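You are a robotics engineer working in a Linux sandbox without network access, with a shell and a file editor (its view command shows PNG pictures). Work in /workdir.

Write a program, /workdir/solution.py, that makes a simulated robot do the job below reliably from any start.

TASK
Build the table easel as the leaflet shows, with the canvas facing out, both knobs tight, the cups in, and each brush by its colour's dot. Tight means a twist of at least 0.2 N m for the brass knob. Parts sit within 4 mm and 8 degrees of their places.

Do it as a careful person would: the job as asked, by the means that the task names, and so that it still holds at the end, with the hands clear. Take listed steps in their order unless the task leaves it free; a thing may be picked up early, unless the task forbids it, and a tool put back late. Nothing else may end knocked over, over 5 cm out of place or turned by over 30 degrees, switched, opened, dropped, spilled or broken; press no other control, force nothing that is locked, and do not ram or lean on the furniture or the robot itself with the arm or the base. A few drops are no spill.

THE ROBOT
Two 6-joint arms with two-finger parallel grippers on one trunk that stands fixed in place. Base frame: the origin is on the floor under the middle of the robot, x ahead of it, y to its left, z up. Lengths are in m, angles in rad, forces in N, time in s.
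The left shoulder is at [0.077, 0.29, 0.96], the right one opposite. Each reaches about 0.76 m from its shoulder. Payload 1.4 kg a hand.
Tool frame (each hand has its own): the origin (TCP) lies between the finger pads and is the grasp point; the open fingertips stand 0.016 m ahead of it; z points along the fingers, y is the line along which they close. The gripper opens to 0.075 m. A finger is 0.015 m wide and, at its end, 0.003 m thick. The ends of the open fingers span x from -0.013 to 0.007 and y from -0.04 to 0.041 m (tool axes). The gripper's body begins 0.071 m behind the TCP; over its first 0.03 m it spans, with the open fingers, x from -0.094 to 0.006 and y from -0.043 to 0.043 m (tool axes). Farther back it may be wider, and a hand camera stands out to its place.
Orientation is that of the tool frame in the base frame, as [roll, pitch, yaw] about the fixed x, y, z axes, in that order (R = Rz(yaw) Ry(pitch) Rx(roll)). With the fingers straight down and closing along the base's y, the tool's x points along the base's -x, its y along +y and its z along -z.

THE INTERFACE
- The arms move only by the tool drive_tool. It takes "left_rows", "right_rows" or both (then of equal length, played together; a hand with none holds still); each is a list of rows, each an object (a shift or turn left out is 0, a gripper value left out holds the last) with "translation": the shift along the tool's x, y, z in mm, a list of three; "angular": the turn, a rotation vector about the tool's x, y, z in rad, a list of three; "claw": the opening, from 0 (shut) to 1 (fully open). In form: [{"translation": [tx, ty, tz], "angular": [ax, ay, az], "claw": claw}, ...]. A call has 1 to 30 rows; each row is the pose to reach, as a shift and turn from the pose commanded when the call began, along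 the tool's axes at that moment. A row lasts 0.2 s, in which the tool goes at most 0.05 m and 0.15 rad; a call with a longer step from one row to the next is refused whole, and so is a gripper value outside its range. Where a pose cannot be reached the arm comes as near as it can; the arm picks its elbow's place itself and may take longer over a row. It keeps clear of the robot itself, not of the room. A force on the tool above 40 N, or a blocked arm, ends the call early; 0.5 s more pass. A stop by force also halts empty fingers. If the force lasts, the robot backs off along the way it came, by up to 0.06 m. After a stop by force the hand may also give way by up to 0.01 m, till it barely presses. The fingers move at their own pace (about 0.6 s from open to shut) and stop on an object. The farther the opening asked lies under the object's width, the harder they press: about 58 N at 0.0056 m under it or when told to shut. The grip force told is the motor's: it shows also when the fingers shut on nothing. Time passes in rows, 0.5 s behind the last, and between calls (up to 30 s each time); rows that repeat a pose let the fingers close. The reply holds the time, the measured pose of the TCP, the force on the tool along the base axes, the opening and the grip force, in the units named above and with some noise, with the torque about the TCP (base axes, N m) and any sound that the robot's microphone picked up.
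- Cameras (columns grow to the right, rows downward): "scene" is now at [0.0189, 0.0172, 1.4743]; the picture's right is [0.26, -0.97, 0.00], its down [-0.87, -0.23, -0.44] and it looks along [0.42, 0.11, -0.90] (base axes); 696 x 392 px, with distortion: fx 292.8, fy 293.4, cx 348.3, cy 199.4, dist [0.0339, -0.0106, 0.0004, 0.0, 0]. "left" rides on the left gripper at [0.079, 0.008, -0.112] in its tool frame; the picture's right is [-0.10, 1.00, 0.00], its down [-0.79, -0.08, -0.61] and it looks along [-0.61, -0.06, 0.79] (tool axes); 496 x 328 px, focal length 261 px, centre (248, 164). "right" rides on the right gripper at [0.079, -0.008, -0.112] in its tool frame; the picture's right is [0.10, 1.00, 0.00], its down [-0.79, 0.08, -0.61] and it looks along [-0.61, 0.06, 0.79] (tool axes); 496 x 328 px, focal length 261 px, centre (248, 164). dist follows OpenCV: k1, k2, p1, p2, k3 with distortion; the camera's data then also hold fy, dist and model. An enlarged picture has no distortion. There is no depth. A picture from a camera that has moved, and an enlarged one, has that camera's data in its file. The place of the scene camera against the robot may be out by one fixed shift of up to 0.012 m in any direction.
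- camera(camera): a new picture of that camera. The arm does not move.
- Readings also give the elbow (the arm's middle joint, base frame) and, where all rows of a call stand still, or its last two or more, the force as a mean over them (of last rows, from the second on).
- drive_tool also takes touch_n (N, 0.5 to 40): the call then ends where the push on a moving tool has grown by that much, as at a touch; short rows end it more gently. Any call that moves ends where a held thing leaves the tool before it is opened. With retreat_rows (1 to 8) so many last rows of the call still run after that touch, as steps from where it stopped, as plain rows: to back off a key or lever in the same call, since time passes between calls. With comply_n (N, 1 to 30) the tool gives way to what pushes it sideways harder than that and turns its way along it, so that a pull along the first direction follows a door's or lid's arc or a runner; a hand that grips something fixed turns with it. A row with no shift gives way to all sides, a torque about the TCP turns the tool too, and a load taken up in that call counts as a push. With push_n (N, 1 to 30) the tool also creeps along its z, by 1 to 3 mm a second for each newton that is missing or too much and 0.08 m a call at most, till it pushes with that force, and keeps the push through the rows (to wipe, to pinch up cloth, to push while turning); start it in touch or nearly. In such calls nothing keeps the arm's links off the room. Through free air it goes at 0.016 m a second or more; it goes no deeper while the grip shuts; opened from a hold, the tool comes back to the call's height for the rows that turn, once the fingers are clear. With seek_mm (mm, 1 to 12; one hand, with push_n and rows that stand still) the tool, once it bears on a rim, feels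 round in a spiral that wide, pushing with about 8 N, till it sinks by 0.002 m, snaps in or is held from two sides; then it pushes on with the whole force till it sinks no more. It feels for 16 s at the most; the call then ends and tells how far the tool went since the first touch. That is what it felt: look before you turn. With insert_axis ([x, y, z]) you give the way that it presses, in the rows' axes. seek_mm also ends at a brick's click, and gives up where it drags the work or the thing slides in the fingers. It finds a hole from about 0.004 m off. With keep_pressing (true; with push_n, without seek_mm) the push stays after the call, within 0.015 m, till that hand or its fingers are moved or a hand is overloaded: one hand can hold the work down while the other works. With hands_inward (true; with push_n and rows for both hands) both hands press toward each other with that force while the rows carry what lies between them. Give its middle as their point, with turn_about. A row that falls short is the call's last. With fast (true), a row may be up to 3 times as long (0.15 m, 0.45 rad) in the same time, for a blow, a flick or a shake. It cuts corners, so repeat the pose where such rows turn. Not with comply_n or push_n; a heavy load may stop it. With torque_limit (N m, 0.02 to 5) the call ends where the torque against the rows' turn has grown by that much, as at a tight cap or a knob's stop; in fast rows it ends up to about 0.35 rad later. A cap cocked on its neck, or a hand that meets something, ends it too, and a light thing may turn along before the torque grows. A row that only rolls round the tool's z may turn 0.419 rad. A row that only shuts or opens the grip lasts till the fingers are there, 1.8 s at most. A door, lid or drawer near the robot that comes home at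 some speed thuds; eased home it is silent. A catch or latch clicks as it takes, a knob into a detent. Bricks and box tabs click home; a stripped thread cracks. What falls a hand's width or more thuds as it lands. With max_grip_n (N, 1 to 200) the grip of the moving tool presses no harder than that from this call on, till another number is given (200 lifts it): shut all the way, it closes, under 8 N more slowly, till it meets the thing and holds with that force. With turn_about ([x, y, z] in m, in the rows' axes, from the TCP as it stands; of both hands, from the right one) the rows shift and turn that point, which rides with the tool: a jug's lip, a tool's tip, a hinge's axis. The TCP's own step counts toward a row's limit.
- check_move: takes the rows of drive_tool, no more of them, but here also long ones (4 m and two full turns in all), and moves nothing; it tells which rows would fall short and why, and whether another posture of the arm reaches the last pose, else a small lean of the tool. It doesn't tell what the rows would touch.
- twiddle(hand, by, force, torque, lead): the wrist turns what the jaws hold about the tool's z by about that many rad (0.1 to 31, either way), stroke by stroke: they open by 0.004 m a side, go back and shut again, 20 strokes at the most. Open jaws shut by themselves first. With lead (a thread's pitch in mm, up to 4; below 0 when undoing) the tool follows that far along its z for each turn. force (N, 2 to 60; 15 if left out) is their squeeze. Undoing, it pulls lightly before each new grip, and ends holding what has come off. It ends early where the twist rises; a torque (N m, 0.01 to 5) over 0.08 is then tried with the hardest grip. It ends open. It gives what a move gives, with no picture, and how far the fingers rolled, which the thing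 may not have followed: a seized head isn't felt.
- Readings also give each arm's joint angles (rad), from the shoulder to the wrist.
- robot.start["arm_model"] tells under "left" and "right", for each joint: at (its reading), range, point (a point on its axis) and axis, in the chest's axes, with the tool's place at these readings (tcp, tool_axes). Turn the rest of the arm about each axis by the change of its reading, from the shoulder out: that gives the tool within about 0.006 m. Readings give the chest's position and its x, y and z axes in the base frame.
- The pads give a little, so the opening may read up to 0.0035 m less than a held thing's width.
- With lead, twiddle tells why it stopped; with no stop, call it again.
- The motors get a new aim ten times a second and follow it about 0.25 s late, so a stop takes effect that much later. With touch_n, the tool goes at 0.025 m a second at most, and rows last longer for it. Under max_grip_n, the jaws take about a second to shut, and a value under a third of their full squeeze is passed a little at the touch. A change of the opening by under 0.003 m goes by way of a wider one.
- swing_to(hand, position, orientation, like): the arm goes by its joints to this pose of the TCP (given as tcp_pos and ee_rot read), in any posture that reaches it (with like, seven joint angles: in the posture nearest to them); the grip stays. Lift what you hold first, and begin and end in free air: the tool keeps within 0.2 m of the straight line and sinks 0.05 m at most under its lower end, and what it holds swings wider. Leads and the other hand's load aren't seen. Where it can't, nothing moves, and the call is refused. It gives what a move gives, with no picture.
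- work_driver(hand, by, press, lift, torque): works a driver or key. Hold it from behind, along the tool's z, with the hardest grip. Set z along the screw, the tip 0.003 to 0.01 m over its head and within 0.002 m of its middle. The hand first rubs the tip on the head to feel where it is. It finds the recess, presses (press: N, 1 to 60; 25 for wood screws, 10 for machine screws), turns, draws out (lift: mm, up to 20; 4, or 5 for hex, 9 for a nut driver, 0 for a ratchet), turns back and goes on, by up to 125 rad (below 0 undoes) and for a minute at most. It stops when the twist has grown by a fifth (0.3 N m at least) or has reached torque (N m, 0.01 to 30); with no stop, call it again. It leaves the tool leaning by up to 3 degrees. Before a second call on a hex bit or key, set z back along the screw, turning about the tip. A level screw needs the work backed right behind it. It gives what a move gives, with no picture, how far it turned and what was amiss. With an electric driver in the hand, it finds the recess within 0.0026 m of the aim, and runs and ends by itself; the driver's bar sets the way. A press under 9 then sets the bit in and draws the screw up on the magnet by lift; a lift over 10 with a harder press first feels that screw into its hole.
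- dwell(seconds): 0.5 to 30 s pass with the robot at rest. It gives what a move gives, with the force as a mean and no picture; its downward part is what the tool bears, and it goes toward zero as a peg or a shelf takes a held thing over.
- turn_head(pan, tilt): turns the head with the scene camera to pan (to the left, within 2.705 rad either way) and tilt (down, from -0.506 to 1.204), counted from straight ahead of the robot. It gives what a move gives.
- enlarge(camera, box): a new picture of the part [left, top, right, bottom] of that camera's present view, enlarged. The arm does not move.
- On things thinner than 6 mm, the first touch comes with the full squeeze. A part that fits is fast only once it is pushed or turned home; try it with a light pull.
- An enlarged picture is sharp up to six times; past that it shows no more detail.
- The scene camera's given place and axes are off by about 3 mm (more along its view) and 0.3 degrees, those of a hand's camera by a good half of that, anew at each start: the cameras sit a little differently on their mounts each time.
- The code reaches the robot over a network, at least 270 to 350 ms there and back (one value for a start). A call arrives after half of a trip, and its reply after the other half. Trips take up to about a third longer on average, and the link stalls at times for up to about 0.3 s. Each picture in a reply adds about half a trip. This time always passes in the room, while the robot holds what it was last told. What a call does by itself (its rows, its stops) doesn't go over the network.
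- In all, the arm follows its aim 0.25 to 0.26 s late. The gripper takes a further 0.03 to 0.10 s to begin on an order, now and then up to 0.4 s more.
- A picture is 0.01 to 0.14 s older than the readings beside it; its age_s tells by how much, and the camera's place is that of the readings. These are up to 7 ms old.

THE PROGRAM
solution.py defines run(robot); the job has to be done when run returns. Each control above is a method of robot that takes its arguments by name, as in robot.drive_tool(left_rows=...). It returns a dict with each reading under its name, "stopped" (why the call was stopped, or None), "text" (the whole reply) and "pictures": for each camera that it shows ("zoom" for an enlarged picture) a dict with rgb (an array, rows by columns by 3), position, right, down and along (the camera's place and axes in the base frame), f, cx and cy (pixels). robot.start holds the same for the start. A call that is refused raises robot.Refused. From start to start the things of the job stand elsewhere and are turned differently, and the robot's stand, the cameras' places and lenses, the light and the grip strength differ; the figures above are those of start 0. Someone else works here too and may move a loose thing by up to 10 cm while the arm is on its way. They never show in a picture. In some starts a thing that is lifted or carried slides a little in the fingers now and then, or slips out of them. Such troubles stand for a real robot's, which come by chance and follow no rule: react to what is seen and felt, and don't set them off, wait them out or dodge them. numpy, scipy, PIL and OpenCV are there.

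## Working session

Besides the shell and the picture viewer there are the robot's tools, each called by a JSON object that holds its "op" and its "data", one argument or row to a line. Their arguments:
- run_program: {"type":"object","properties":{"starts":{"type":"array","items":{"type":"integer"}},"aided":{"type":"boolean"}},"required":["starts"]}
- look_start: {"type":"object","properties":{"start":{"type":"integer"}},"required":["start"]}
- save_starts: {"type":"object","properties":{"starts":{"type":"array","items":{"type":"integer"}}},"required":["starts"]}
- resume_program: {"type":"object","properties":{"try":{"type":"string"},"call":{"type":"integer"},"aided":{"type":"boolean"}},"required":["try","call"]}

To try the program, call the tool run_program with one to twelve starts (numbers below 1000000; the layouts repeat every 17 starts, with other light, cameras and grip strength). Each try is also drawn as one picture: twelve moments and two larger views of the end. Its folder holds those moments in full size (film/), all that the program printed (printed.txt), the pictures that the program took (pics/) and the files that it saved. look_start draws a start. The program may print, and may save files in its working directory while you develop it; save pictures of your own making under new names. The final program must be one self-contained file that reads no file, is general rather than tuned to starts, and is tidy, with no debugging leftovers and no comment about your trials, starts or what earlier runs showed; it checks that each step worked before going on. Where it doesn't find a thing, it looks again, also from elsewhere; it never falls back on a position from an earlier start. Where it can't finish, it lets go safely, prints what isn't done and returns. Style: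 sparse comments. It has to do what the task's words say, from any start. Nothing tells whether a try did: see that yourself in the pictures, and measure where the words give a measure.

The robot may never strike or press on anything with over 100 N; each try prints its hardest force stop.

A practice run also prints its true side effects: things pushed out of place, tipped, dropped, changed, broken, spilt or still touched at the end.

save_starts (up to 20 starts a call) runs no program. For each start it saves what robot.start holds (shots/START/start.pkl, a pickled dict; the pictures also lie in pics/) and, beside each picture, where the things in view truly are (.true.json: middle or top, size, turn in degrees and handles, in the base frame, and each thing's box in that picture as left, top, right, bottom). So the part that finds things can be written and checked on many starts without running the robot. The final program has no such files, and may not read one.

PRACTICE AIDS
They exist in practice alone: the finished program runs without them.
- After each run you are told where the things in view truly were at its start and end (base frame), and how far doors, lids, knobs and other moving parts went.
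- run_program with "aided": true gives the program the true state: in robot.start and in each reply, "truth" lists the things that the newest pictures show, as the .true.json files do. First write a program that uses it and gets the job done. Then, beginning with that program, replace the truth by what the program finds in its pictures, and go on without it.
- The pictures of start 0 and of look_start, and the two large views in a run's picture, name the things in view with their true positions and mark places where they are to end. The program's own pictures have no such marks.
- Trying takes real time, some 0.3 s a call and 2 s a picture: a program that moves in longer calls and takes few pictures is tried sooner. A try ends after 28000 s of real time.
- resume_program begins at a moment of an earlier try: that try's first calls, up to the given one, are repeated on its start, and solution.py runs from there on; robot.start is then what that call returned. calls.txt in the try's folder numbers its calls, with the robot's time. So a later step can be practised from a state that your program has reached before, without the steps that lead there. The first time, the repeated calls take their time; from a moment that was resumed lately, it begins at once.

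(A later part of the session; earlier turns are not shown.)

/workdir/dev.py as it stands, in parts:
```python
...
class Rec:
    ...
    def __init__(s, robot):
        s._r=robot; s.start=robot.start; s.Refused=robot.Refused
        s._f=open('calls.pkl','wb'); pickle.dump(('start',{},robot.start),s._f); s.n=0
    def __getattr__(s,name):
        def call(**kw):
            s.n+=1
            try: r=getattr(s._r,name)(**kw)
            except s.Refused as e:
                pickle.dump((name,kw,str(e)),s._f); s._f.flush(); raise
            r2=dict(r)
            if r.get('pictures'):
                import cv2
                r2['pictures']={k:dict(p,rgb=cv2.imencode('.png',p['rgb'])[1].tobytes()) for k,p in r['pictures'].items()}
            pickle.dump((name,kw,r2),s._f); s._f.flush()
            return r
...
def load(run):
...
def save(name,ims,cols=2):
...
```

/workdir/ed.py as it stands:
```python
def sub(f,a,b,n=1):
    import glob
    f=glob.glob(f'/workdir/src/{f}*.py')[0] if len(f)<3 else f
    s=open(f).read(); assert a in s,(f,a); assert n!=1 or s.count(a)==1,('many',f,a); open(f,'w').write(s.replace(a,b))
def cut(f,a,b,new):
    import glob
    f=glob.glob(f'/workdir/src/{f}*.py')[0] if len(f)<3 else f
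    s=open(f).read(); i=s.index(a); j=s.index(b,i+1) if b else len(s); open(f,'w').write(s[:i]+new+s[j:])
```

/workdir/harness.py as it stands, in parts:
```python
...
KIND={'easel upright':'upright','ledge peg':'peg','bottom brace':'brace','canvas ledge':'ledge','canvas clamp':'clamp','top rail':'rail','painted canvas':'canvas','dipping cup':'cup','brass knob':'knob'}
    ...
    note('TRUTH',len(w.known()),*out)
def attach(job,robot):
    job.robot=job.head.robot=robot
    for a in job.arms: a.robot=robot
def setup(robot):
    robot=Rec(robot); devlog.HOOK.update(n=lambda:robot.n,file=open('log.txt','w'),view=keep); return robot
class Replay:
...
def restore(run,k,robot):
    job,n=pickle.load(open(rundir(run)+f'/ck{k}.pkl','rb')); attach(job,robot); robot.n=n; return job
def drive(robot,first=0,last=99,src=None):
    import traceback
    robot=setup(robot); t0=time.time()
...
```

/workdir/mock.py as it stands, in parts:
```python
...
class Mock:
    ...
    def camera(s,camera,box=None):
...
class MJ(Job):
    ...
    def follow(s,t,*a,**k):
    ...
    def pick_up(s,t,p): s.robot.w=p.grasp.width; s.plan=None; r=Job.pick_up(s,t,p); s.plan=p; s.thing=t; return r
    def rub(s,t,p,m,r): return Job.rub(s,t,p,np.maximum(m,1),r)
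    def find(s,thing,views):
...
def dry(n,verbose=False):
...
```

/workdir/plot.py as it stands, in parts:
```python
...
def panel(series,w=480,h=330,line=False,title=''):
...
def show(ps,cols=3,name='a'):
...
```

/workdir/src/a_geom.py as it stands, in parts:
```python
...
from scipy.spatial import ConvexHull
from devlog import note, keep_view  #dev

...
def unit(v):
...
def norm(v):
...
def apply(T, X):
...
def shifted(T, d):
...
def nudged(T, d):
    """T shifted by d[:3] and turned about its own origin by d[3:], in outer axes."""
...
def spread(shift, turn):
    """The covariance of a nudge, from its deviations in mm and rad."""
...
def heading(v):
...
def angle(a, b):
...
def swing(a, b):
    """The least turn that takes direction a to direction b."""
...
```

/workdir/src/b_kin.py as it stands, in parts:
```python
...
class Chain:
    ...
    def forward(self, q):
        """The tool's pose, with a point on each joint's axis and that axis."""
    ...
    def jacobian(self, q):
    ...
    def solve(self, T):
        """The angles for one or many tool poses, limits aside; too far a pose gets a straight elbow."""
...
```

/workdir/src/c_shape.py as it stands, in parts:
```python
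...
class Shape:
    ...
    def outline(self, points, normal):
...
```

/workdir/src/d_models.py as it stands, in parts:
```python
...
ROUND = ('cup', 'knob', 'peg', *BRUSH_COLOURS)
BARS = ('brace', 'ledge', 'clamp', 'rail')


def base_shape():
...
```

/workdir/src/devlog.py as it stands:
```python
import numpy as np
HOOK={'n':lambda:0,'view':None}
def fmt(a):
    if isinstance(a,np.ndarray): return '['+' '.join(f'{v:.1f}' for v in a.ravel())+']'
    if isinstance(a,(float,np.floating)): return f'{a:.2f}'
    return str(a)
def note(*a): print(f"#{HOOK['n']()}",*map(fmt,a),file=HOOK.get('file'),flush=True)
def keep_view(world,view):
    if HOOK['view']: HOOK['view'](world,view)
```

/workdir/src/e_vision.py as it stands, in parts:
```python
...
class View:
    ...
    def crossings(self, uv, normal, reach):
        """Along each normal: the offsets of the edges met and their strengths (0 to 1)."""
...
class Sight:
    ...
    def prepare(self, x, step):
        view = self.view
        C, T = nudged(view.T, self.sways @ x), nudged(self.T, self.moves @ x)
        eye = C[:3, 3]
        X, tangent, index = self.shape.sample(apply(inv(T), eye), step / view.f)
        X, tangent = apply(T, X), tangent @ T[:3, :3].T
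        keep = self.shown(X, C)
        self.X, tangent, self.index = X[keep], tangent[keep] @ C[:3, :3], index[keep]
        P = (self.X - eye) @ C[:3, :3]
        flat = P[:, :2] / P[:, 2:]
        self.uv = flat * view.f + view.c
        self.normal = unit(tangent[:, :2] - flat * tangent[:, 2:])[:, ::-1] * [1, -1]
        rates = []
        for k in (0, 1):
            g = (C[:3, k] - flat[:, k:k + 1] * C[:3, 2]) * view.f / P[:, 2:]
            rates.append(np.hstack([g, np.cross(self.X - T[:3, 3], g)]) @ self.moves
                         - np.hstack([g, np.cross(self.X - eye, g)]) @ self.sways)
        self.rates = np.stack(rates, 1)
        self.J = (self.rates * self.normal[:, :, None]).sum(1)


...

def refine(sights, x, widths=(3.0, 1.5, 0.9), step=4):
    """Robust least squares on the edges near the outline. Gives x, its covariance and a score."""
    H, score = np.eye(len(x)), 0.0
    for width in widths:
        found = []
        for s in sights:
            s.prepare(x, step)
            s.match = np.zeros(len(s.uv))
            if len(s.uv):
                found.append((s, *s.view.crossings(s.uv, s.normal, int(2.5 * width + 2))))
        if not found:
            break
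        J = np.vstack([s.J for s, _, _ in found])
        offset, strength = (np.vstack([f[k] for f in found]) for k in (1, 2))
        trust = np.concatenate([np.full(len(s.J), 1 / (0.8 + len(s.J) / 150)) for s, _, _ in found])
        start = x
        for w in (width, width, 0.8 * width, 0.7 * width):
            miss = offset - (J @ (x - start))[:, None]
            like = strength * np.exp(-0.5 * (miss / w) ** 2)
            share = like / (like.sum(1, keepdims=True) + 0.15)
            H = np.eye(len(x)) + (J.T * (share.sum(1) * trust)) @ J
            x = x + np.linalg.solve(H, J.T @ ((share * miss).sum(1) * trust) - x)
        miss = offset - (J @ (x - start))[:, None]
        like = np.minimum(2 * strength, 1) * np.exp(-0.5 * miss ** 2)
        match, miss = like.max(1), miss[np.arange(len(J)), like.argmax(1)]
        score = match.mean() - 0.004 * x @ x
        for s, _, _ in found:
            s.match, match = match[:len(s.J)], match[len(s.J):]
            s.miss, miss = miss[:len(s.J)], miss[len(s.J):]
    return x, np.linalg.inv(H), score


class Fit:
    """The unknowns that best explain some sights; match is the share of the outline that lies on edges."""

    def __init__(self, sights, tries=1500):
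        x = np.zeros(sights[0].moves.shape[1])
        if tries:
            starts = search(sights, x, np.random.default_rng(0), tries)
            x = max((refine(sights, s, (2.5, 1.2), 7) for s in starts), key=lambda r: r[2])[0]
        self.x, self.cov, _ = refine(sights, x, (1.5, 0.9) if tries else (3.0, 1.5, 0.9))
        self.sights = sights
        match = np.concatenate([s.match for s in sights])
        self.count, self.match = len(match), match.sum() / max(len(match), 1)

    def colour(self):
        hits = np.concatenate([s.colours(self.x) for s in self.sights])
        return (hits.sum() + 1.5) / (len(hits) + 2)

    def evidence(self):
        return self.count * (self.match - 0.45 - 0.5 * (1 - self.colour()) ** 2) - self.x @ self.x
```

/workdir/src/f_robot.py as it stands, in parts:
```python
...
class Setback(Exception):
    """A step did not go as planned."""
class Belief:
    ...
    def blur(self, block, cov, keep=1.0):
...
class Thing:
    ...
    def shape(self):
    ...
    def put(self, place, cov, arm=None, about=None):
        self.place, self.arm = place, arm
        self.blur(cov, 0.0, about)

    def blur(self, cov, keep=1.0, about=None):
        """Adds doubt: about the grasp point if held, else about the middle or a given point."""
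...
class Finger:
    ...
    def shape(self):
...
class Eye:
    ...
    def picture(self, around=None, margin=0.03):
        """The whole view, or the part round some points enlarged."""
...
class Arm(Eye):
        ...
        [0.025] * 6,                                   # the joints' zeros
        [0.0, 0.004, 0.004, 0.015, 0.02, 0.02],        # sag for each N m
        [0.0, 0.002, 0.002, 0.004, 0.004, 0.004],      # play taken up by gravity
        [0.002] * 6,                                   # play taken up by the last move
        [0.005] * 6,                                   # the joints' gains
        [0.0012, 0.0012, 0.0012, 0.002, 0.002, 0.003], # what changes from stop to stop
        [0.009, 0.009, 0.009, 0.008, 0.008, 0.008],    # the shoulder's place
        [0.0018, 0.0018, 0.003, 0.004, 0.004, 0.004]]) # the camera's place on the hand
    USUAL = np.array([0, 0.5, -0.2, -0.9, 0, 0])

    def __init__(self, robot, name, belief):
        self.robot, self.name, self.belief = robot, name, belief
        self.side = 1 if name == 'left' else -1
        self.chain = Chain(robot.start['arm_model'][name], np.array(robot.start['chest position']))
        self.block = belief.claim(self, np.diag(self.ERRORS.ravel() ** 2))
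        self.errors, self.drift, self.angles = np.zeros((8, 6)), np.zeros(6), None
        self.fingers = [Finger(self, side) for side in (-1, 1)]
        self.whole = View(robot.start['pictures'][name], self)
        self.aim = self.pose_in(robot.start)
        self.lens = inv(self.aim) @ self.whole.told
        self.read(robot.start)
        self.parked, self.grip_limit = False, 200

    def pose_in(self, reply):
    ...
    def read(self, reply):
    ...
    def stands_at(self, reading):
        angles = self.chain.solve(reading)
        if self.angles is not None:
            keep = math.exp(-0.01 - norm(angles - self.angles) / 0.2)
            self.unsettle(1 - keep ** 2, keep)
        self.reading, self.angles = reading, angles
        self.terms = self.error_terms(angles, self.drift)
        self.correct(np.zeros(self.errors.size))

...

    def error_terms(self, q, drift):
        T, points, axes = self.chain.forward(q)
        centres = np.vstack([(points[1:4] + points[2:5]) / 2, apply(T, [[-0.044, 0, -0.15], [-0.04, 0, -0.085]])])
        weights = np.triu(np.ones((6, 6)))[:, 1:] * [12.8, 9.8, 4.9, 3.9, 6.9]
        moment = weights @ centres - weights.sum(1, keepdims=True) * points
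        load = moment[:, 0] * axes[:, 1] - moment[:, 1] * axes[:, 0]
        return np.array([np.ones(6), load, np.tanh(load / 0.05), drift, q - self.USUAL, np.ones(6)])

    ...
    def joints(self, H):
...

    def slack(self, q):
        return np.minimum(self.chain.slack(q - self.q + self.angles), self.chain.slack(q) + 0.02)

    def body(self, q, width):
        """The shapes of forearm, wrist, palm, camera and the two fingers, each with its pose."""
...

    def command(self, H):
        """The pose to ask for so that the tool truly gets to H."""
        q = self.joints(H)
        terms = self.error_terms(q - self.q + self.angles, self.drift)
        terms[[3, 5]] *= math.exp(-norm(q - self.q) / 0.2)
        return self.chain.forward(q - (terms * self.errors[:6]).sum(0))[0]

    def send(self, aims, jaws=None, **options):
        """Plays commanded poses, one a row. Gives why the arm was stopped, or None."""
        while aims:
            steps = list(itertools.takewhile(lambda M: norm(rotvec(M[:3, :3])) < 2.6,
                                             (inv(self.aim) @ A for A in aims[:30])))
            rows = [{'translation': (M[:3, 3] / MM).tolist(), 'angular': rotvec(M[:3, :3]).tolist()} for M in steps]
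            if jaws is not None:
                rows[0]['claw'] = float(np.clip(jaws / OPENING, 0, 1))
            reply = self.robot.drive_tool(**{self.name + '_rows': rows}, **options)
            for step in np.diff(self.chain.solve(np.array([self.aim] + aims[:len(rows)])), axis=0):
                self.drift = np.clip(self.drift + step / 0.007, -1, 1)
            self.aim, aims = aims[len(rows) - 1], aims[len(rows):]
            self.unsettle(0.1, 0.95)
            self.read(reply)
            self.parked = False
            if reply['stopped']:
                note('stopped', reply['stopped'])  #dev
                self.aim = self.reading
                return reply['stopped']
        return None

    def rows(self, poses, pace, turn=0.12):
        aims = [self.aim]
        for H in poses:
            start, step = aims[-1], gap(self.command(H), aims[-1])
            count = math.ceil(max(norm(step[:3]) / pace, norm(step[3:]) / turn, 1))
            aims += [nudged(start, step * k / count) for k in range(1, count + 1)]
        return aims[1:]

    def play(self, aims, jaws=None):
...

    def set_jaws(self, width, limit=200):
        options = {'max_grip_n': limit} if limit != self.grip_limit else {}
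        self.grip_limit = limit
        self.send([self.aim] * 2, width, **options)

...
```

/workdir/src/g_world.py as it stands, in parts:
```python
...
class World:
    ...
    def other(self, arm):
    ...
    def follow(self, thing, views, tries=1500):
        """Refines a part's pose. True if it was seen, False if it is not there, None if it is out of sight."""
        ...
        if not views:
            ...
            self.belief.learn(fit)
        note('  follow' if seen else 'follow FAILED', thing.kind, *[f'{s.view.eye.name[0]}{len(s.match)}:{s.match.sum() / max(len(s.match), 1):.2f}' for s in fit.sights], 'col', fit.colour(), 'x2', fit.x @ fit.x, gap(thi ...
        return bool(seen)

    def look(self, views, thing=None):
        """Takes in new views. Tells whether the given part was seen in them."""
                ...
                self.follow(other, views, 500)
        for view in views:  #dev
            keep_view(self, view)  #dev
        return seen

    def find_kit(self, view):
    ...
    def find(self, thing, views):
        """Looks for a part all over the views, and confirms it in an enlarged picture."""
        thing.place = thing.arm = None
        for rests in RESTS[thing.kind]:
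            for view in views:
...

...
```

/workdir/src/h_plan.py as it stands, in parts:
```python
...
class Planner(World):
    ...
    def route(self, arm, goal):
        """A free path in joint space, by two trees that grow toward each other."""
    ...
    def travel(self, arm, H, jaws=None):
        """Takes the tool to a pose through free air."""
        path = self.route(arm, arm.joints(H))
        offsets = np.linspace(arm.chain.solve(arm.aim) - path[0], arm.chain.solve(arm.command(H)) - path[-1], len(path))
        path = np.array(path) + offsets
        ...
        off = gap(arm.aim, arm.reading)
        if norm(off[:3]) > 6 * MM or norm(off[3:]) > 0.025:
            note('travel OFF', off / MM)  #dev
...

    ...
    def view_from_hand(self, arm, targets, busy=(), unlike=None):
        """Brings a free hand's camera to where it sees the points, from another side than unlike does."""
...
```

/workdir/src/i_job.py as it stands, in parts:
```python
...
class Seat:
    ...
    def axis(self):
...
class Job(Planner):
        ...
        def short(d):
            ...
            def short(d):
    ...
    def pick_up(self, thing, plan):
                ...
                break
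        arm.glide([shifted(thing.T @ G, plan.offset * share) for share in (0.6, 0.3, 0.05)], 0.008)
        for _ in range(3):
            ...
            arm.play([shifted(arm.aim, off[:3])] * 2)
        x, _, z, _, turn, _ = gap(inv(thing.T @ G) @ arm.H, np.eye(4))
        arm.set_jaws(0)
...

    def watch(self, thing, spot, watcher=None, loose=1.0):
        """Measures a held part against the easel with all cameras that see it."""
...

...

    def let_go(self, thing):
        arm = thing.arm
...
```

{"op": "run_program", "data": {
  "starts": [2,13],
  "aided": true
}}

```text
start 2: the program ran to its end; ended at 90 s after 82 calls; force stops 0; side effects: none; picture: runs/011_start2/film.png
truly, at the start (base frame, m): easel upright middle [0.64, -0.19, 0.863], turned -90.0 degrees; ledge peg middle [0.444, -0.22, 0.756], turned -90.0 degrees; easel upright middle [0.57, -0.19, 0.863], turned -90.0 degrees; ledge peg middle [0.444, -0.28, 0.756], turned -90.0 degrees; bottom brace middle [0.54, 0.19, 0.765], turned 0.0 degrees; canvas ledge middle [0.54, 0.254, 0.771], turned 0.0 degrees; canvas clamp middle [0.54, 0.337, 0.761], turned -180.0 degrees; top rail middle [0.54, 0.39, 0.764], turned 0.0 degrees; painted canvas middle [0.65, -0.325, 0.799], turned -90.0 degrees; dipping cup middle [0.401, -0.171, 0.769], turned 61.0 degrees; dipping cup middle [0.5, -0.277, 0.769], turned -90.0 degrees; red stencil brush middle [0.575, -0.345, 0.802], turned -90.0 degrees; yellow stencil brush middle [0.575, -0.255, 0.802], turned -90.0 degrees; green stencil brush middle [0.575, -0.39, 0.802], turned -90.0 degrees; blue stencil brush middle [0.575, -0.3, 0.802], turned -90.0 degrees; brass knob middle [0.379, -0.361, 0.749], turned 124.0 degrees
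truly, at the end (base frame, m): easel upright middle [0.64, -0.19, 0.863], turned -90.0 degrees; ledge peg middle [0.444, -0.22, 0.756], turned -90.0 degrees; easel upright middle [0.57, -0.19, 0.863], turned -90.0 degrees; ledge peg middle [0.444, -0.28, 0.756], turned -90.0 degrees; bottom brace middle [0.54, 0.19, 0.765], turned 0.0 degrees; canvas ledge middle [0.54, 0.254, 0.771], turned 0.0 degrees; canvas clamp middle [0.54, 0.337, 0.761], turned -180.0 degrees; top rail middle [0.54, 0.39, 0.764], turned 0.0 degrees; painted canvas middle [0.65, -0.325, 0.799], turned -90.0 degrees; dipping cup middle [0.401, -0.171, 0.769], turned 61.0 degrees; dipping cup middle [0.5, -0.277, 0.769], turned -90.0 degrees; red stencil brush middle [0.575, -0.345, 0.802], turned -90.0 degrees; yellow stencil brush middle [0.575, -0.255, 0.802], turned -90.0 degrees; green stencil brush middle [0.575, -0.39, 0.802], turned -90.0 degrees; blue stencil brush middle [0.575, -0.3, 0.802], turned -90.0 degrees; brass knob middle [0.379, -0.361, 0.749], turned 124.0 degrees

start 13: the program ran to its end; ended at 84 s after 82 calls; force stops 0; side effects: none; picture: runs/011_start13/film.png
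truly, at the start (base frame, m): easel upright middle [0.59, -0.19, 0.863], turned -90.0 degrees; ledge peg middle [0.394, -0.22, 0.756], turned -90.0 degrees; easel upright middle [0.52, -0.19, 0.863], turned -90.0 degrees; ledge peg middle [0.394, -0.28, 0.756], turned -90.0 degrees; bottom brace middle [0.49, 0.19, 0.765], turned 0.0 degrees; canvas ledge middle [0.49, 0.254, 0.771], turned 0.0 degrees; canvas clamp middle [0.495, 0.478, 0.746], turned 174.0 degrees; top rail middle [0.49, 0.39, 0.764], turned 0.0 degrees; painted canvas middle [0.6, -0.325, 0.799], turned -90.0 degrees; dipping cup middle [0.45, -0.215, 0.769], turned -90.0 degrees; dipping cup middle [0.483, -0.278, 0.769], turned -126.0 degrees; red stencil brush middle [0.525, -0.345, 0.802], turned -90.0 degrees; yellow stencil brush middle [0.525, -0.255, 0.802], turned -90.0 degrees; green stencil brush middle [0.525, -0.39, 0.802], turned -90.0 degrees; blue stencil brush middle [0.525, -0.3, 0.802], turned -90.0 degrees; brass knob middle [0.476, -0.338, 0.756], turned 173.0 degrees
truly, at the end (base frame, m): easel upright middle [0.59, -0.19, 0.863], turned -90.0 degrees; ledge peg middle [0.394, -0.22, 0.756], turned -90.0 degrees; easel upright middle [0.52, -0.19, 0.863], turned -90.0 degrees; ledge peg middle [0.394, -0.28, 0.756], turned -90.0 degrees; bottom brace middle [0.49, 0.19, 0.765], turned 0.0 degrees; canvas ledge middle [0.49, 0.254, 0.771], turned 0.0 degrees; canvas clamp middle [0.495, 0.478, 0.746], turned 174.0 degrees; top rail middle [0.49, 0.39, 0.764], turned 0.0 degrees; painted canvas middle [0.6, -0.325, 0.799], turned -90.0 degrees; dipping cup middle [0.45, -0.215, 0.769], turned -90.0 degrees; dipping cup middle [0.483, -0.278, 0.769], turned -126.0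 degrees; red stencil brush middle [0.525, -0.345, 0.802], turned -90.0 degrees; yellow stencil brush middle [0.525, -0.255, 0.802], turned -90.0 degrees; green stencil brush middle [0.525, -0.39, 0.802], turned -90.0 degrees; blue stencil brush middle [0.525, -0.3, 0.802], turned -90.0 degrees; brass knob middle [0.476, -0.338, 0.756], turned 173.0 degrees
```

```bash
cd /workdir && python - <<'E'
from plot import *
import glob
D=np.vstack([np.load(f) for f in glob.glob('runs/011*/loops.npy')])
show([panel([(L[:,0],L[:,1+i]) for L in D],line=True,title=str(i)) for i in range(6)])
E
```

```text
(no output)
```

View /workdir/tmp/a.png

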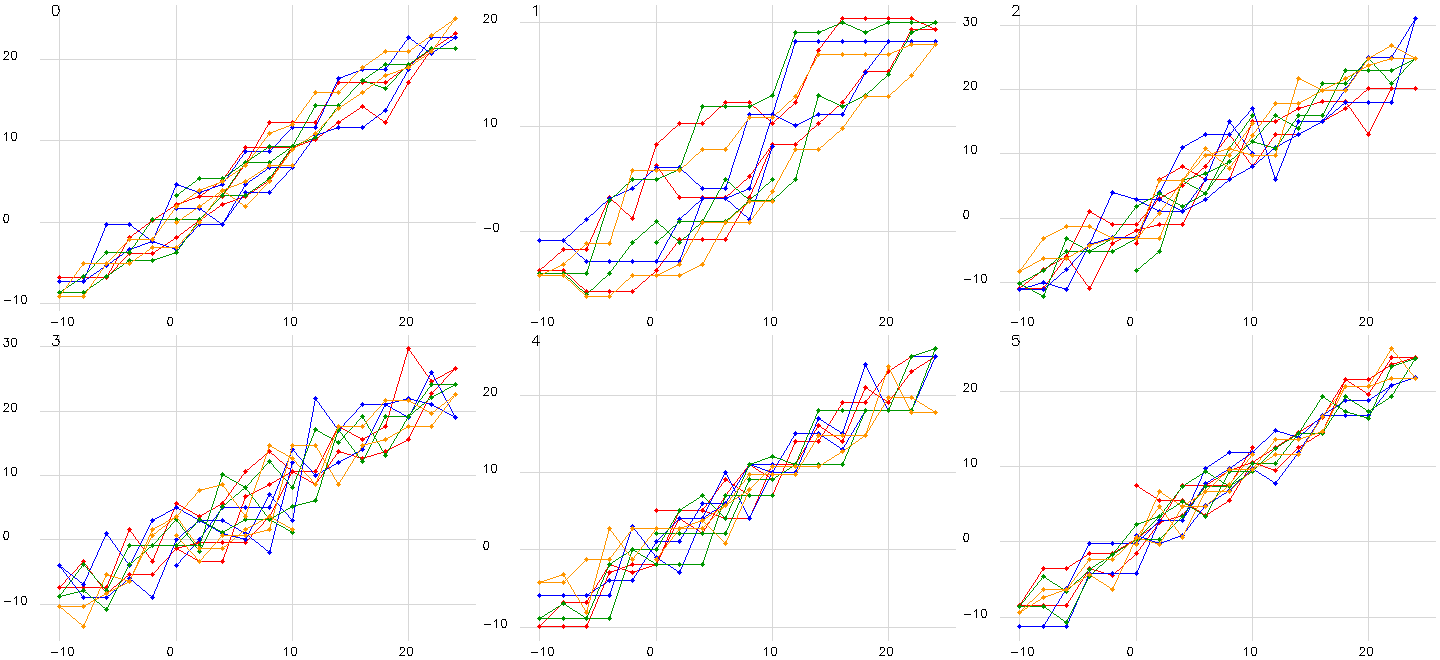

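```bash
cd /workdir
python - <<'E'
from ed import *
# vision: per-sight swelling
sub('e',"""        rates = []
        for k in (0, 1):
            g = (C[:3, k] - flat[:, k:k + 1] * C[:3, 2]) * view.f / P[:, 2:]
""","""        faces = self.shape.edges[self.index]
        outward = unit(faces[:, 6:9] + faces[:, 9:12]) @ T[:3, :3].T * np.hypot(0.15 * MM, 0.3 * P[:, 2:] / view.f)
        rates, self.swell = [], 0
        for k in (0, 1):
            g = (C[:3, k] - flat[:, k:k + 1] * C[:3, 2]) * view.f / P[:, 2:]
            self.swell = self.swell + (g * outward).sum(1) * self.normal[:, k]
""")
cut('e','def refine(','class Fit:','''def refine(sights, x, widths=(3.0, 1.5, 0.9), step=4):
    """Robust least squares on the edges near the outline. Gives x, its covariance and a score.
    In each sight the shape may look a little swollen or shrunk."""
    n, score = len(x), 0.0
    x = np.append(x, np.zeros(len(sights)))
    H = np.eye(len(x))
    for width in widths:
        found = []
        for s, own in zip(sights, np.eye(len(sights))):
            s.prepare(x[:n], step)
            s.match = np.zeros(len(s.uv))
            if len(s.uv):
                found.append((s, np.hstack([s.J, np.outer(s.swell, own)]),
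                              *s.view.crossings(s.uv, s.normal, int(2.5 * width + 2))))
        if not found:
            break
        J, offset, strength = (np.vstack([f[k] for f in found]) for k in (1, 2, 3))
        trust = np.concatenate([np.full(len(s.J), 1 / (0.8 + len(s.J) / 150)) for s, *_ in found])
        start = x * (np.arange(len(x)) < n)
        for w in (width, width, 0.8 * width, 0.7 * width):
            miss = offset - (J @ (x - start))[:, None]
            like = strength * np.exp(-0.5 * (miss / w) ** 2)
            share = like / (like.sum(1, keepdims=True) + 0.15)
            H = np.eye(len(x)) + (J.T * (share.sum(1) * trust)) @ J
            x = x + np.linalg.solve(H, J.T @ ((share * miss).sum(1) * trust) - x)
        match = (np.minimum(2 * strength, 1) * np.exp(-0.5 * (offset - (J @ (x - start))[:, None]) ** 2)).max(1)
        score = match.mean() - 0.004 * x @ x
        for s, b in zip(sights, x[n:]):  #dev
            s.b = b  #dev
        for s, *_ in found:
            s.match, match = match[:len(s.J)], match[len(s.J):]
    return x[:n], np.linalg.inv(H)[:n, :n], score


''')
sub('g',":.2f}' for s in fit.sights]",":.2f}/{getattr(s, \"b\", 0):.1f}' for s in fit.sights]")
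# arm
sub('f',"""    USUAL = np.array([0, 0.5, -0.2, -0.9, 0, 0])
""","""    USUAL = np.array([0, 0.5, -0.2, -0.9, 0, 0])
    STIFFNESS = np.array([80, 80, 80, 10, 10, 10])
""")
sub('f',"""        self.read(robot.start)
        self.parked, self.grip_limit = False, 200
""","""        self.parked, self.grip_limit, self.trim, self.held = False, 200, np.zeros(3), None
        self.read(robot.start)
""")
sub('f',"""        self.terms = self.error_terms(angles, self.drift)
""","""        self.lag = self.chain.solve(self.aim) - angles
        self.terms = self.error_terms(angles, self.STIFFNESS * (self.lag - np.clip(self.lag, -0.005, 0.005)))
""")
sub('f',"def error_terms(self, q, drift):","def error_terms(self, q, effort):")
sub('f',"""moment[:, 1] * axes[:, 0]
        return np.array([np.ones(6), load, np.tanh(load / 0.05), drift,""","""moment[:, 1] * axes[:, 0] - effort
        return np.array([np.ones(6), load, np.tanh(load / 0.05), self.drift,""")
cut('f','    def command(self, H):','    def send(','''    def command(self, H, force=np.zeros(3), point=np.zeros(3)):
        """The pose to ask for so that the tool truly gets to H, bears its load and presses with a force at a point."""
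        q, wrench = self.joints(shifted(H, self.trim)), np.append(force, np.cross(point - H[:3, 3], force))
        if self.held:
            lift = EZ * WEIGHTS.get(self.held.kind, 0.1)
            wrench += np.append(lift, np.cross(H[:3, :3] @ apply(self.held.place, self.held.shape.middle), lift))
        effort = wrench @ self.chain.jacobian(q)
        terms = self.error_terms(q - self.q + self.angles, effort)
        terms[[3, 5]] *= math.exp(-norm(q - self.q) / 0.2)
        q = q - (terms * self.errors[:6]).sum(0) + effort / self.STIFFNESS
        return self.chain.forward(self.chain.within_reach(q))[0]

''')
sub('b','''    def slack(self, q):''','''    def within_reach(self, q):
        low = np.maximum(self.limits[0], [-9, -9, 0.15 - self.crook, -9, -9, -9])
        return np.clip(q, low + 0.005, self.limits[1] - 0.005)

    def slack(self, q):''')
cut('f','    def rows(self, poses','    def set_jaws','''    def play(self, aims, jaws=None, pace=0.045):
        """Goes through commanded poses on straight lines, no more than pace in a row."""
        rows = [self.aim]
        for aim in aims:
            start, step = rows[-1], gap(aim, rows[-1])
            count = math.ceil(max(norm(step[:3]) / pace, norm(step[3:]) / 0.14, 1))
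            rows += [nudged(start, step * k / count) for k in range(1, count + 1)]
        if self.send(rows[1:], jaws):
            raise Setback('the %s arm met something' % self.name)

    def glide(self, poses, pace=0.012, jaws=None):
        self.play([self.command(H) for H in poses], jaws, pace)

    def reach(self, poses, within=1.5 * MM, pace=0.008):
        """Glides through free air, then makes up for what the last pose was missed by."""
        self.glide(poses, pace)
        for _ in range(4):
            off = poses[-1][:3, 3] - self.H[:3, 3]
            note('   reach', off / MM)  #dev
            if norm(off) < within:
                break
            self.trim = np.clip(self.trim + 0.7 * off, -6 * MM, 6 * MM)
            self.glide(poses[-1:])
            within *= 1.15

''')
sub('f',"""        self.place, self.arm = place, arm
        self.blur(cov, 0.0, about)
""","""        self.forget()
        self.place, self.arm = place, arm
        if arm:
            arm.held = self
        self.blur(cov, 0.0, about)

    def forget(self):
        if self.arm:
            self.arm.held = None
        self.place = self.arm = None
""")
sub('g',"        thing.place = thing.arm = None\n","        thing.forget()\n")
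sub('d',"BARS = ('brace', 'ledge', 'clamp', 'rail')\n","""BARS = ('brace', 'ledge', 'clamp', 'rail')
WEIGHTS = {'upright': 0.4, 'brace': 0.4, 'ledge': 0.7, 'clamp': 0.6, 'rail': 0.3, 'canvas': 0.6, 'knob': 0.4, 'cup': 0.3}
""")
sub('h',"""        path = self.route(arm, arm.joints(H))
""","""        path, arm.trim = self.route(arm, arm.joints(H)), np.zeros(3)
""")
sub('h',"if norm(off[:3]) > 6 * MM or norm(off[3:]) > 0.025:","if norm(off[:3]) > 15 * MM or norm(off[3:]) > 0.06:")
cut('i',"        arm.glide([shifted(thing.T @ G, plan.offset * share) for share in (0.6, 0.3, 0.05)]","        x, _, z, _, turn","""        arm.reach([shifted(thing.T @ G, plan.offset * share) for share in (0.6, 0.3, 0)])
""")
cut('i',"    def watch(self","    def let_go",'''    def watch(self, thing, spot, loose=1.0):
        """Measures a held part against the easel with all cameras that see it."""
        views = [thing.arm.picture(), self.head.picture([spot, thing.middle], max(thing.shape.high[1], 0.03))]
        if not self.other(thing.arm).parked:
            views.append(self.other(thing.arm).picture(spot, 0.065))
        thing.blur(spread((0.3, 0.15, 0.3), (0.004, 0.008, 0.004)) * loose ** 2)
        if not self.look(views, thing):
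            thing.blur(spread((6, 1, 6), (0.08, 0.2, 0.08)))
            if not self.follow(thing, views, 5000):
                raise Setback('the %s is not seen in the hand' % thing.kind)

    def rub(self, thing, plan, marks, radii=0.0, forces=0.0, wiggle=0.0, bias=np.zeros(6)):
        """Takes the held part along its way, circling and wiggling so that it does not catch."""
        arm, seat, aims = thing.arm, plan.seat, []
        axes = swing(EZ, seat.axis())
        rows = np.column_stack(np.broadcast_arrays(marks, radii, forces, wiggle))
        for k, (d, radius, force, sway) in enumerate([*rows, rows[-1] * [1, 0, 1, 0]]):
            shift = axes @ rot(EZ * 1.1 * k)[:, 0] * radius * MM
            turn = axes @ [0.5 * math.sin(0.9 * k), 0.5 * math.cos(0.9 * k), math.sin(0.55 * k)] * sway * DEG
            T = nudged(seat.short(d) @ plan.twin, bias + np.append(shift, turn))
            aims.append(arm.command(T @ inv(thing.place), axes[:, 2] * force, T[:3, 3]))
        arm.play(aims, pace=0.02)
        note('  rub', d, force, 'left', seat.left(thing), self.astray(thing, plan) / MM, 'F', arm.force, 'lag', arm.lag / MM)  #dev
        return seat.left(thing)

    def astray(self, thing, plan):
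        return gap(thing.T, plan.seat.short(plan.seat.left(thing)) @ plan.twin)

    def insert(self, thing, plan):
        arm, seat, watcher = plan.arm, plan.seat, self.other(plan.arm)

        def tool(d):
            return seat.short(d) @ plan.twin @ inv(thing.place)

        mouth, unlike = seat.short(seat.depth)[:3, 3], None
        self.look([arm.picture()], thing)
        self.travel(arm, tool(seat.depth + 16))
        self.watch(thing, mouth, 6)
        for _ in range(2):
            rates = swing(EZ, seat.axis())[:, :2].T @ thing.rates()[:3]
            doubt = math.sqrt(np.linalg.eigvalsh(rates @ self.belief.cov @ rates.T).max())
            note('  doubt', doubt / MM)  #dev
            if doubt < 0.6 * MM or not self.view_from_hand(watcher, mouth, arm.body(arm.joints(tool(0)), 0.04), unlike):
                break
            self.look([watcher.picture()], thing)
            self.watch(thing, mouth)
            unlike = watcher.camera[:3, 3]
        for attempt in range(3):
            arm.reach([tool(seat.depth + 5)], 2 * MM)
            self.watch(thing, mouth)
            note('  hover', seat.left(thing), self.astray(thing, plan) / MM)  #dev
            left = self.rub(thing, plan, np.linspace(seat.depth + 3, seat.depth - 4, 12), 1.5, np.linspace(-1, 1, 12).clip(0))
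            for force in (2, 4, 4, 7, 7, 10, 10, 14):
                bias = self.astray(thing, plan) * (left < seat.depth - 7)
                left = self.rub(thing, plan, left - 3, 1, np.linspace(0.3, 3, 12).clip(0, 1) * force, 2.5, bias)
                self.watch(thing, mouth, 2)
                left = seat.left(thing)
            self.rub(thing, plan, [left], bias=self.astray(thing, plan))
            self.watch(thing, mouth, 2)
            if left < seat.depth - 6:
                break
            note('not in')  #dev
        else:
            raise Setback('the %s does not go in' % thing.kind)

''')
# harness: truth check of the focus thing
sub('/workdir/dev.py',"            r2=dict(r)\n","            r2=dict(r)\n            if r.get('pictures'): s.truths=getattr(s,'truths',[])[-2:]+[(s.n,r.get('truth') or [])]\n")
sub('g',"""        for view in views:  #dev
            keep_view(self, view)  #dev
""","""        for view in views:  #dev
            keep_view(self, view)  #dev
        check(self, thing, len(views))  #dev
""")
sub('a',"import note, keep_view","import note, keep_view, check")
open('/workdir/src/devlog.py','a').write('''def check(world,thing,k):
    if thing and HOOK.get('check'): HOOK['check'](world,thing,k)
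''')
sub('/workdir/harness.py',"def attach(","""KITS={(.52,.1):(0,7,11,14),(.42,0):(1,12,16),(.57,0):(2,),(.47,.05):(3,15),(.47,0):(4,5),(.37,.15):(6,),(.42,.05):(8,10),(.47,.15):(9,),(.52,0):(13,)}
def true_kit(w): return np.array([*min(KITS,key=lambda k:norm(w.kit[:2,3]-k)),.749])
def check_truth(w,x,k):
    K=true_kit(w); m=apply(inv(w.kit),x.middle)
    c=[(norm(np.array(t['centre'])-K-m),t) for n,tr in getattr(w.robot,'truths',[])[-k:] for t in tr if KIND.get(t['name'],t['name'].split()[0])==x.kind]
    if c:
        e,t=min(c,key=lambda a:a[0]); R=w.kit[:3,:3].T@x.T[:3,:3]
        if e<.04: note('     true',(np.array(t['centre'])-K)/MM,'err',(m-t['centre']+K)/MM,f"tilt {angle(R[:,2],EZ)/DEG:.1f}/{t['tilt']}",*([] if x.kind in ROUND else [f"dyaw {(heading(R[:,1])/DEG-t['yaw']+90)%180-90:.1f}"]))
def attach(""")
sub('/workdir/harness.py',"view=keep)","view=keep,check=check_truth)")
sub('/workdir/harness.py',"attach(job,robot); robot.n=n; return job","attach(job,robot); robot.n=n\n    for a in job.arms: a.__dict__.setdefault('trim',np.zeros(3)); a.__dict__.setdefault('held',None)\n    return job")
E
cat > solution.py <<'E'
import sys; sys.path.insert(0,'/workdir')
from harness import *
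def run(robot):
    drive(robot,0,0,'10_1')
E
sed -i 's/    def rub(s,t,p,m,r): return Job.rub(s,t,p,np.maximum(m,1),r)/    def rub(s,t,p,m,*a,**k): return Job.rub(s,t,p,np.maximum(m,1),*a[:1])/' mock.py
OMP_NUM_THREADS=1 timeout 100 python - <<'E'
import sys; sys.path.insert(0,'/workdir')
import mock
from mock import *
S=MJ.steps; MJ.steps=lambda s:S(s)[:1]
dry(1,True)
E
```

```text
1 [0.42 0.  ] upr:r1.4 calls 83 pics 52 t 94
#18 PLAN right 1.45 [-1.7 0.0 131.0] z [8.7 0.0 -5.0] jaws 36.00 seat 0.00
#18   route 28
#24   route 0
```

{"op": "resume_program", "data": {
  "try": "010_start1",
  "call": 35,
  "aided": true
}}

```text
start 1: the program ran to its end; ended at 60 s after 2 calls; force stops 0; side effects: none; picture: runs/012_start1/film.png
truly, at the start (base frame, m): easel upright middle [0.49, -0.19, 0.863], turned -90.0 degrees; ledge peg middle [0.294, -0.22, 0.756], turned -90.0 degrees; easel upright middle [0.42, -0.19, 0.863], turned -90.0 degrees; ledge peg middle [0.294, -0.28, 0.756], turned -90.0 degrees; bottom brace middle [0.39, 0.19, 0.765], turned 0.0 degrees; canvas ledge middle [0.39, 0.254, 0.771], turned 0.0 degrees; canvas clamp middle [0.39, 0.337, 0.761], turned -180.0 degrees; top rail middle [0.39, 0.39, 0.764], turned 0.0 degrees; painted canvas middle [0.5, -0.325, 0.799], turned -90.0 degrees; dipping cup middle [0.355, -0.194, 0.769], turned 82.0 degrees; dipping cup middle [0.35, -0.277, 0.769], turned -90.0 degrees; red stencil brush middle [0.425, -0.345, 0.802], turned -90.0 degrees; yellow stencil brush middle [0.425, -0.255, 0.802], turned -90.0 degrees; green stencil brush middle [0.425, -0.39, 0.802], turned -90.0 degrees; blue stencil brush middle [0.425, -0.3, 0.802], turned -90.0 degrees; brass knob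 middle [0.385, -0.322, 0.756], turned 100.0 degrees
truly, at the end (base frame, m): easel upright middle [0.49, -0.19, 0.863], turned -90.0 degrees; ledge peg middle [0.294, -0.22, 0.756], turned -90.0 degrees; easel upright middle [0.42, -0.19, 0.863], turned -90.0 degrees; ledge peg middle [0.294, -0.28, 0.756], turned -90.0 degrees; bottom brace middle [0.39, 0.19, 0.765], turned 0.0 degrees; canvas ledge middle [0.39, 0.254, 0.771], turned 0.0 degrees; canvas clamp middle [0.39, 0.337, 0.761], turned -180.0 degrees; top rail middle [0.39, 0.39, 0.764], turned 0.0 degrees; painted canvas middle [0.5, -0.325, 0.799], turned -90.0 degrees; dipping cup middle [0.355, -0.194, 0.769], turned 82.0 degrees; dipping cup middle [0.35, -0.277, 0.769], turned -90.0 degrees; red stencil brush middle [0.425, -0.345, 0.802], turned -90.0 degrees; yellow stencil brush middle [0.425, -0.255, 0.802], turned -90.0 degrees; green stencil brush middle [0.425, -0.39, 0.802], turned -90.0 degrees; blue stencil brush middle [0.425, -0.3, 0.802], turned -90.0 degrees; brass knob middle [0.385, -0.322, 0.756], turned 100.0 degrees
```

```bash
cd /workdir && cut -c1-190 runs/012*/log.txt | grep -v "orient scene\|orient FAILED right"
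```

```text
#35 STEP 0 left upright real 0 cpu 0
#35 PLAN right 1.43 [-1.7 0.0 131.0] z [8.7 -0.0 -5.0] jaws 36.00 seat 0.00
#35   route 39
#37 CRASH Traceback (most recent call last):
  File "/workdir/src/i_job.py", line 116, in pick_up
    if not self.look([arm.picture()], thing):
                      ~~~~~~~~~~~^^
  File "/workdir/src/f_robot.py", line 127, in picture
    view = self.whole = View(self.robot.camera(camera=self.name)['pictures'][self.name], self)
                             ~~~~~~~~~~~~~~~~~^^^^^^^^^^^^^^^^^^
  File "/workdir/dev.py", line 17, in call
    if r.get('pictures'): s.truths=getattr(s,'truths',[])[-2:]+[(s.n,r.get('truth') or [])]
                                   ~~~~~~~~~~~~~~~~~~~~~~^^^^^
TypeError: 'function' object is not subscriptable
```

```bash
cd /workdir && python - <<'E'
from ed import *
sub('/workdir/dev.py',"getattr(s,'truths',[])[-2:]","s.truths[-2:]")
sub('/workdir/dev.py',"s._r=robot;","s._r=robot; s.truths=[];")
E
```

```text
(no output)
```

{"op": "resume_program", "data": {
  "try": "010_start1",
  "call": 35,
  "aided": true
}}

```text
start 1: the program ran to its end; ended at 145 s after 66 calls; force stops 0; side effects: none; picture: runs/013_start1/film.png
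truly, at the start (base frame, m): easel upright middle [0.49, -0.19, 0.863], turned -90.0 degrees; ledge peg middle [0.294, -0.22, 0.756], turned -90.0 degrees; easel upright middle [0.42, -0.19, 0.863], turned -90.0 degrees; ledge peg middle [0.294, -0.28, 0.756], turned -90.0 degrees; bottom brace middle [0.39, 0.19, 0.765], turned 0.0 degrees; canvas ledge middle [0.39, 0.254, 0.771], turned 0.0 degrees; canvas clamp middle [0.39, 0.337, 0.761], turned -180.0 degrees; top rail middle [0.39, 0.39, 0.764], turned 0.0 degrees; painted canvas middle [0.5, -0.325, 0.799], turned -90.0 degrees; dipping cup middle [0.355, -0.194, 0.769], turned 82.0 degrees; dipping cup middle [0.35, -0.277, 0.769], turned -90.0 degrees; red stencil brush middle [0.425, -0.345, 0.802], turned -90.0 degrees; yellow stencil brush middle [0.425, -0.255, 0.802], turned -90.0 degrees; green stencil brush middle [0.425, -0.39, 0.802], turned -90.0 degrees; blue stencil brush middle [0.425, -0.3, 0.802], turned -90.0 degrees; brass knob middle [0.385, -0.322, 0.756], turned 100.0 degrees
truly, at the end (base frame, m): easel upright middle [0.49, -0.19, 0.863], turned -90.0 degrees; ledge peg middle [0.294, -0.22, 0.756], turned -90.0 degrees; easel upright middle [0.42, 0.07, 0.868], turned -90.0 degrees; ledge peg middle [0.294, -0.28, 0.756], turned -90.0 degrees; bottom brace middle [0.39, 0.19, 0.765], turned 0.0 degrees; canvas ledge middle [0.39, 0.254, 0.771], turned 0.0 degrees; canvas clamp middle [0.39, 0.337, 0.761], turned -180.0 degrees; painted canvas middle [0.5, -0.325, 0.799], turned -90.0 degrees; dipping cup middle [0.355, -0.194, 0.769], turned 82.0 degrees; dipping cup middle [0.35, -0.277, 0.769], turned -90.0 degrees; red stencil brush middle [0.425, -0.345, 0.802], turned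 -90.0 degrees; yellow stencil brush middle [0.425, -0.255, 0.802], turned -90.0 degrees; green stencil brush middle [0.425, -0.39, 0.802], turned -90.0 degrees; blue stencil brush middle [0.425, -0.3, 0.802], turned -90.0 degrees; easel base middle [0.39, 0.0, 0.763], turned -90.0 degrees; green work board middle [0.39, 0.0, 0.754], turned -90.0 degrees
```

```bash
cd /workdir && cut -c1-190 runs/013*/log.txt | grep -v "orient scene\|orient FAILED right\|orient left"
```

```text
#35 STEP 0 left upright real 0 cpu 0
#35 PLAN right 1.43 [-1.7 0.0 131.0] z [8.7 -0.0 -5.0] jaws 36.00 seat 0.00
#35   route 39
#37   orient right 221 0.80 1.41 [-0.6 -0.1 -1.2 -8.9 10.6 0.3]
#37   follow upright r108:0.99/-0.1 col 0.94 x2 0.25 [0.1 -0.1 -0.2 1.5 1.5 2.4]
#37      true [0.0 -190.0 114.0] err [0.5 -0.1 0.4] tilt 0.1/0 dyaw -0.6
#39   orient right 230 0.80 0.86 [-0.2 0.2 -0.0 -0.6 -1.3 0.3]
#39   follow upright r100:0.99/-0.2 col 0.69 x2 0.14 [0.0 -0.4 0.0 -0.4 1.7 -0.0]
#39      true [0.0 -190.0 114.0] err [0.6 -0.3 0.4] tilt 0.2/0 dyaw -0.6
#40    reach [0.9 0.3 0.3]
#41 gripped 19.00 20.00 59.80 [-1.4 0.1 -0.1]
#43   orient right 120 0.88 2.40 [-0.5 -0.6 0.2 -0.8 2.7 -2.8]
#43   follow upright r52:0.99/-0.1 col 0.69 x2 0.08 [-1.2 0.2 -0.0 2.2 9.6 1.3]
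#43      true [-1.0 -190.0 146.0] err [-0.6 0.0 0.7] tilt 1.4/1 dyaw -0.4
#43   route 0
#46   follow upright r52:0.83/-0.1 s0:0.00/0.0 col 0.69 x2 0.06 [-0.8 -0.3 -0.0 -3.1 7.9 -0.9]
#46      true [1.0 66.0 157.0] err [-1.1 1.3 2.4] tilt 0.4/1 dyaw -1.1
#46   doubt 5.43
#48   follow upright l79:0.91/-0.9 col 0.92 x2 0.99 [3.6 -0.6 -1.7 -1.2 -20.1 -24.0]
#48      true [1.0 67.0 157.0] err [0.3 -0.2 0.4] tilt 0.7/1 dyaw -2.5
#51   follow upright r50:0.85/0.0 s0:0.00/0.0 l101:0.91/-1.2 col 0.75 x2 0.71 [0.0 -1.1 -0.8 -3.1 2.7 -3.1]
#51      true [1.0 67.0 157.0] err [0.5 -1.0 -0.4] tilt 0.7/1 dyaw -2.6
#51   doubt 2.22
#53   follow upright l79:0.95/-0.3 col 0.95 x2 0.32 [-0.3 1.2 0.3 2.9 0.6 -0.4]
#53      true [1.0 67.0 157.0] err [0.2 -0.3 -0.1] tilt 0.6/1 dyaw -2.7
#56   follow upright r50:0.85/-0.2 s0:0.00/0.0 l104:0.98/-0.4 col 0.79 x2 0.27 [-0.0 -0.2 0.1 -0.7 0.1 -2.3]
#56      true [1.0 67.0 157.0] err [0.2 -0.2 -0.1] tilt 0.6/1 dyaw -2.8
#57    reach [0.2 1.6 -0.5]
#60   follow upright r50:0.94/-0.2 s0:0.00/0.0 l132:0.95/-0.3 col 0.79 x2 0.75 [-0.5 -0.2 -0.1 1.9 1.5 -0.2]
#60      true [-2.0 69.0 148.0] err [0.5 -0.7 -0.2] tilt 0.2/0 dyaw -2.1
#60   hover 30.03 [-1.5 -1.2 0.0 4.0 0.2 -2.3]
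#61   rub 20.00 1.00 left 20.60 [0.5 -0.2 0.0 1.0 -1.5 -0.6] F [-1.0 -1.0 1.1] lag [0.5 5.7 1.1 10.0 4.5 -0.5]
#62   rub 17.60 2.00 left 9.64 [-1.7 0.8 0.0 9.3 9.3 -6.0] F [3.8 3.2 -2.6] lag [2.1 -0.5 -3.0 32.3 3.7 15.8]
#65   follow upright r49:0.90/-0.3 s0:0.00/0.0 l129:0.95/-0.5 col 0.84 x2 1.48 [1.2 0.6 0.7 4.0 -5.2 -10.0]
#65      true [0.0 69.0 128.0] err [-0.4 0.6 0.1] tilt 0.7/1 dyaw -1.9
#66   rub 7.32 4.00 left 1.28 [-0.8 2.2 0.0 25.0 5.6 -22.0] F [0.8 -1.7 0.4] lag [2.4 15.6 2.7 66.6 20.6 12.0]
#69   follow upright r50:0.92/-0.3 s0:0.00/0.0 l128:0.96/-0.6 col 0.84 x2 0.50 [0.2 -0.8 -0.3 -2.5 -1.2 -4.1]
#69      true [0.0 68.0 119.0] err [-0.6 0.7 0.4] tilt 1.2/1 dyaw -2.5
#70   rub -1.35 4.00 left 0.78 [0.8 1.7 0.0 20.1 -8.2 -28.9] F [-1.8 -4.0 3.3] lag [-3.5 22.8 18.4 48.5 37.3 -0.3]
#73   follow upright r50:0.89/-0.3 s0:0.00/0.0 l126:0.96/-0.2 col 0.84 x2 0.68 [-0.1 -1.1 0.2 -3.5 3.2 -3.9]
#73      true [-1.0 69.0 119.0] err [1.6 -1.0 -0.2] tilt 0.9/1 dyaw -3.0
#74   rub -2.00 7.00 left 1.90 [2.8 0.6 0.0 18.8 -12.9 -31.7] F [-2.5 -1.4 6.6] lag [-0.4 48.4 24.1 93.6 49.2 -6.1]
#77   follow upright r49:0.93/-0.4 s0:0.00/0.0 l126:0.95/-0.1 col 0.84 x2 1.92 [-1.0 -1.7 -1.5 -5.0 6.8 -3.6]
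#77      true [-1.0 69.0 119.0] err [1.7 -1.4 -0.3] tilt 0.9/1 dyaw -3.0
#78   rub -2.10 7.00 left 0.33 [2.8 -0.7 0.0 13.7 -13.0 -31.9] F [-2.3 -2.2 7.4] lag [-0.0 45.6 25.5 91.5 48.9 -5.9]
#81   follow upright r49:0.92/-0.3 s0:0.00/0.0 l128:0.97/-0.0 col 0.84 x2 0.46 [-0.4 -0.3 -0.2 -1.9 6.5 -1.6]
#81      true [-1.0 69.0 119.0] err [2.2 -1.7 -0.6] tilt 0.8/1 dyaw -3.0
#82   rub -2.35 10.00 left -0.15 [1.8 -1.4 0.0 6.1 -12.9 -30.7] F [-1.7 -5.2 9.4] lag [-4.2 62.7 41.8 123.2 74.8 -5.1]
#85   follow upright r49:0.93/-0.2 s0:0.00/0.0 l127:0.96/-0.0 col 0.84 x2 0.47 [0.2 0.1 0.4 0.4 3.1 -4.2]
#85      true [-1.0 69.0 119.0] err [2.3 -1.5 -0.7] tilt 0.7/1 dyaw -3.1
#86   rub -2.50 10.00 left 0.35 [3.5 -2.0 0.0 6.7 -16.9 -29.9] F [-0.9 -2.2 9.8] lag [-0.0 67.2 32.7 136.8 70.4 -10.4]
#89   follow upright r49:0.95/-0.1 s0:0.00/0.0 l126:0.97/0.1 col 0.84 x2 0.25 [0.0 0.0 -0.1 0.4 2.8 -1.5]
#89      true [-1.0 69.0 119.0] err [2.2 -2.1 -0.9] tilt 0.9/1 dyaw -2.8
#90   rub -2.64 14.00 left -0.35 [3.8 -4.1 0.0 4.0 -19.6 -24.6] F [-0.2 -1.1 13.4] lag [1.8 92.7 47.7 190.4 97.6 -12.1]
#93   follow upright r49:0.97/-0.1 s0:0.00/0.0 l127:0.97/0.2 col 0.84 x2 1.95 [0.2 1.1 0.1 2.8 3.8 -2.4]
#93      true [-1.0 69.0 119.0] err [2.7 -2.7 -1.0] tilt 1.0/1 dyaw -2.5
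#94   rub 0.21 0.00 left 1.10 [4.6 0.0 0.0 19.2 -17.8 -34.7] F [-0.7 -1.9 -0.5] lag [0.3 -5.7 4.9 -9.4 -2.4 14.2]
#97   follow upright r49:0.96/-0.2 s0:0.00/0.0 l127:0.97/-0.1 col 0.84 x2 1.29 [-2.0 -1.3 -0.5 -5.3 8.9 2.6]
#97      true [-1.0 69.0 120.0] err [2.0 -2.0 -1.2] tilt 1.0/1 dyaw -2.8
#101   follow upright r109:0.96/-0.1 s41:0.76/-0.1 col 0.81 x2 5.33 [-0.1 0.8 0.6 -18.6 4.2 19.7]
#101      true [0.0 70.0 119.0] err [1.3 -0.1 0.4] tilt 0.4/0 dyaw -0.7
#101 RESULT upright True [1.9 -0.7 1.6 -4.8 -5.3 -11.6]
#101 STEP 1 right upright real 205 cpu 10
```

```bash
cd /workdir && python - <<'E'
from dev import *
import cv2
C=load('13'); a=C[51-35][2]['pictures']['zoom']['rgb']; b=C[56-35][2]['pictures']['zoom']['rgb']
o=[cv2.imread(f'runs/013_start1/ov/{n}.png')[:,:,::-1] for n in('0051l','0056l')]
z=lambda i:cv2.resize(i[150:328,190:310],None,fx=3,fy=3,interpolation=cv2.INTER_CUBIC)
save('a',[z(a),z(o[0]),z(b),z(o[1])],4)
E
```

```text
(no output)
```

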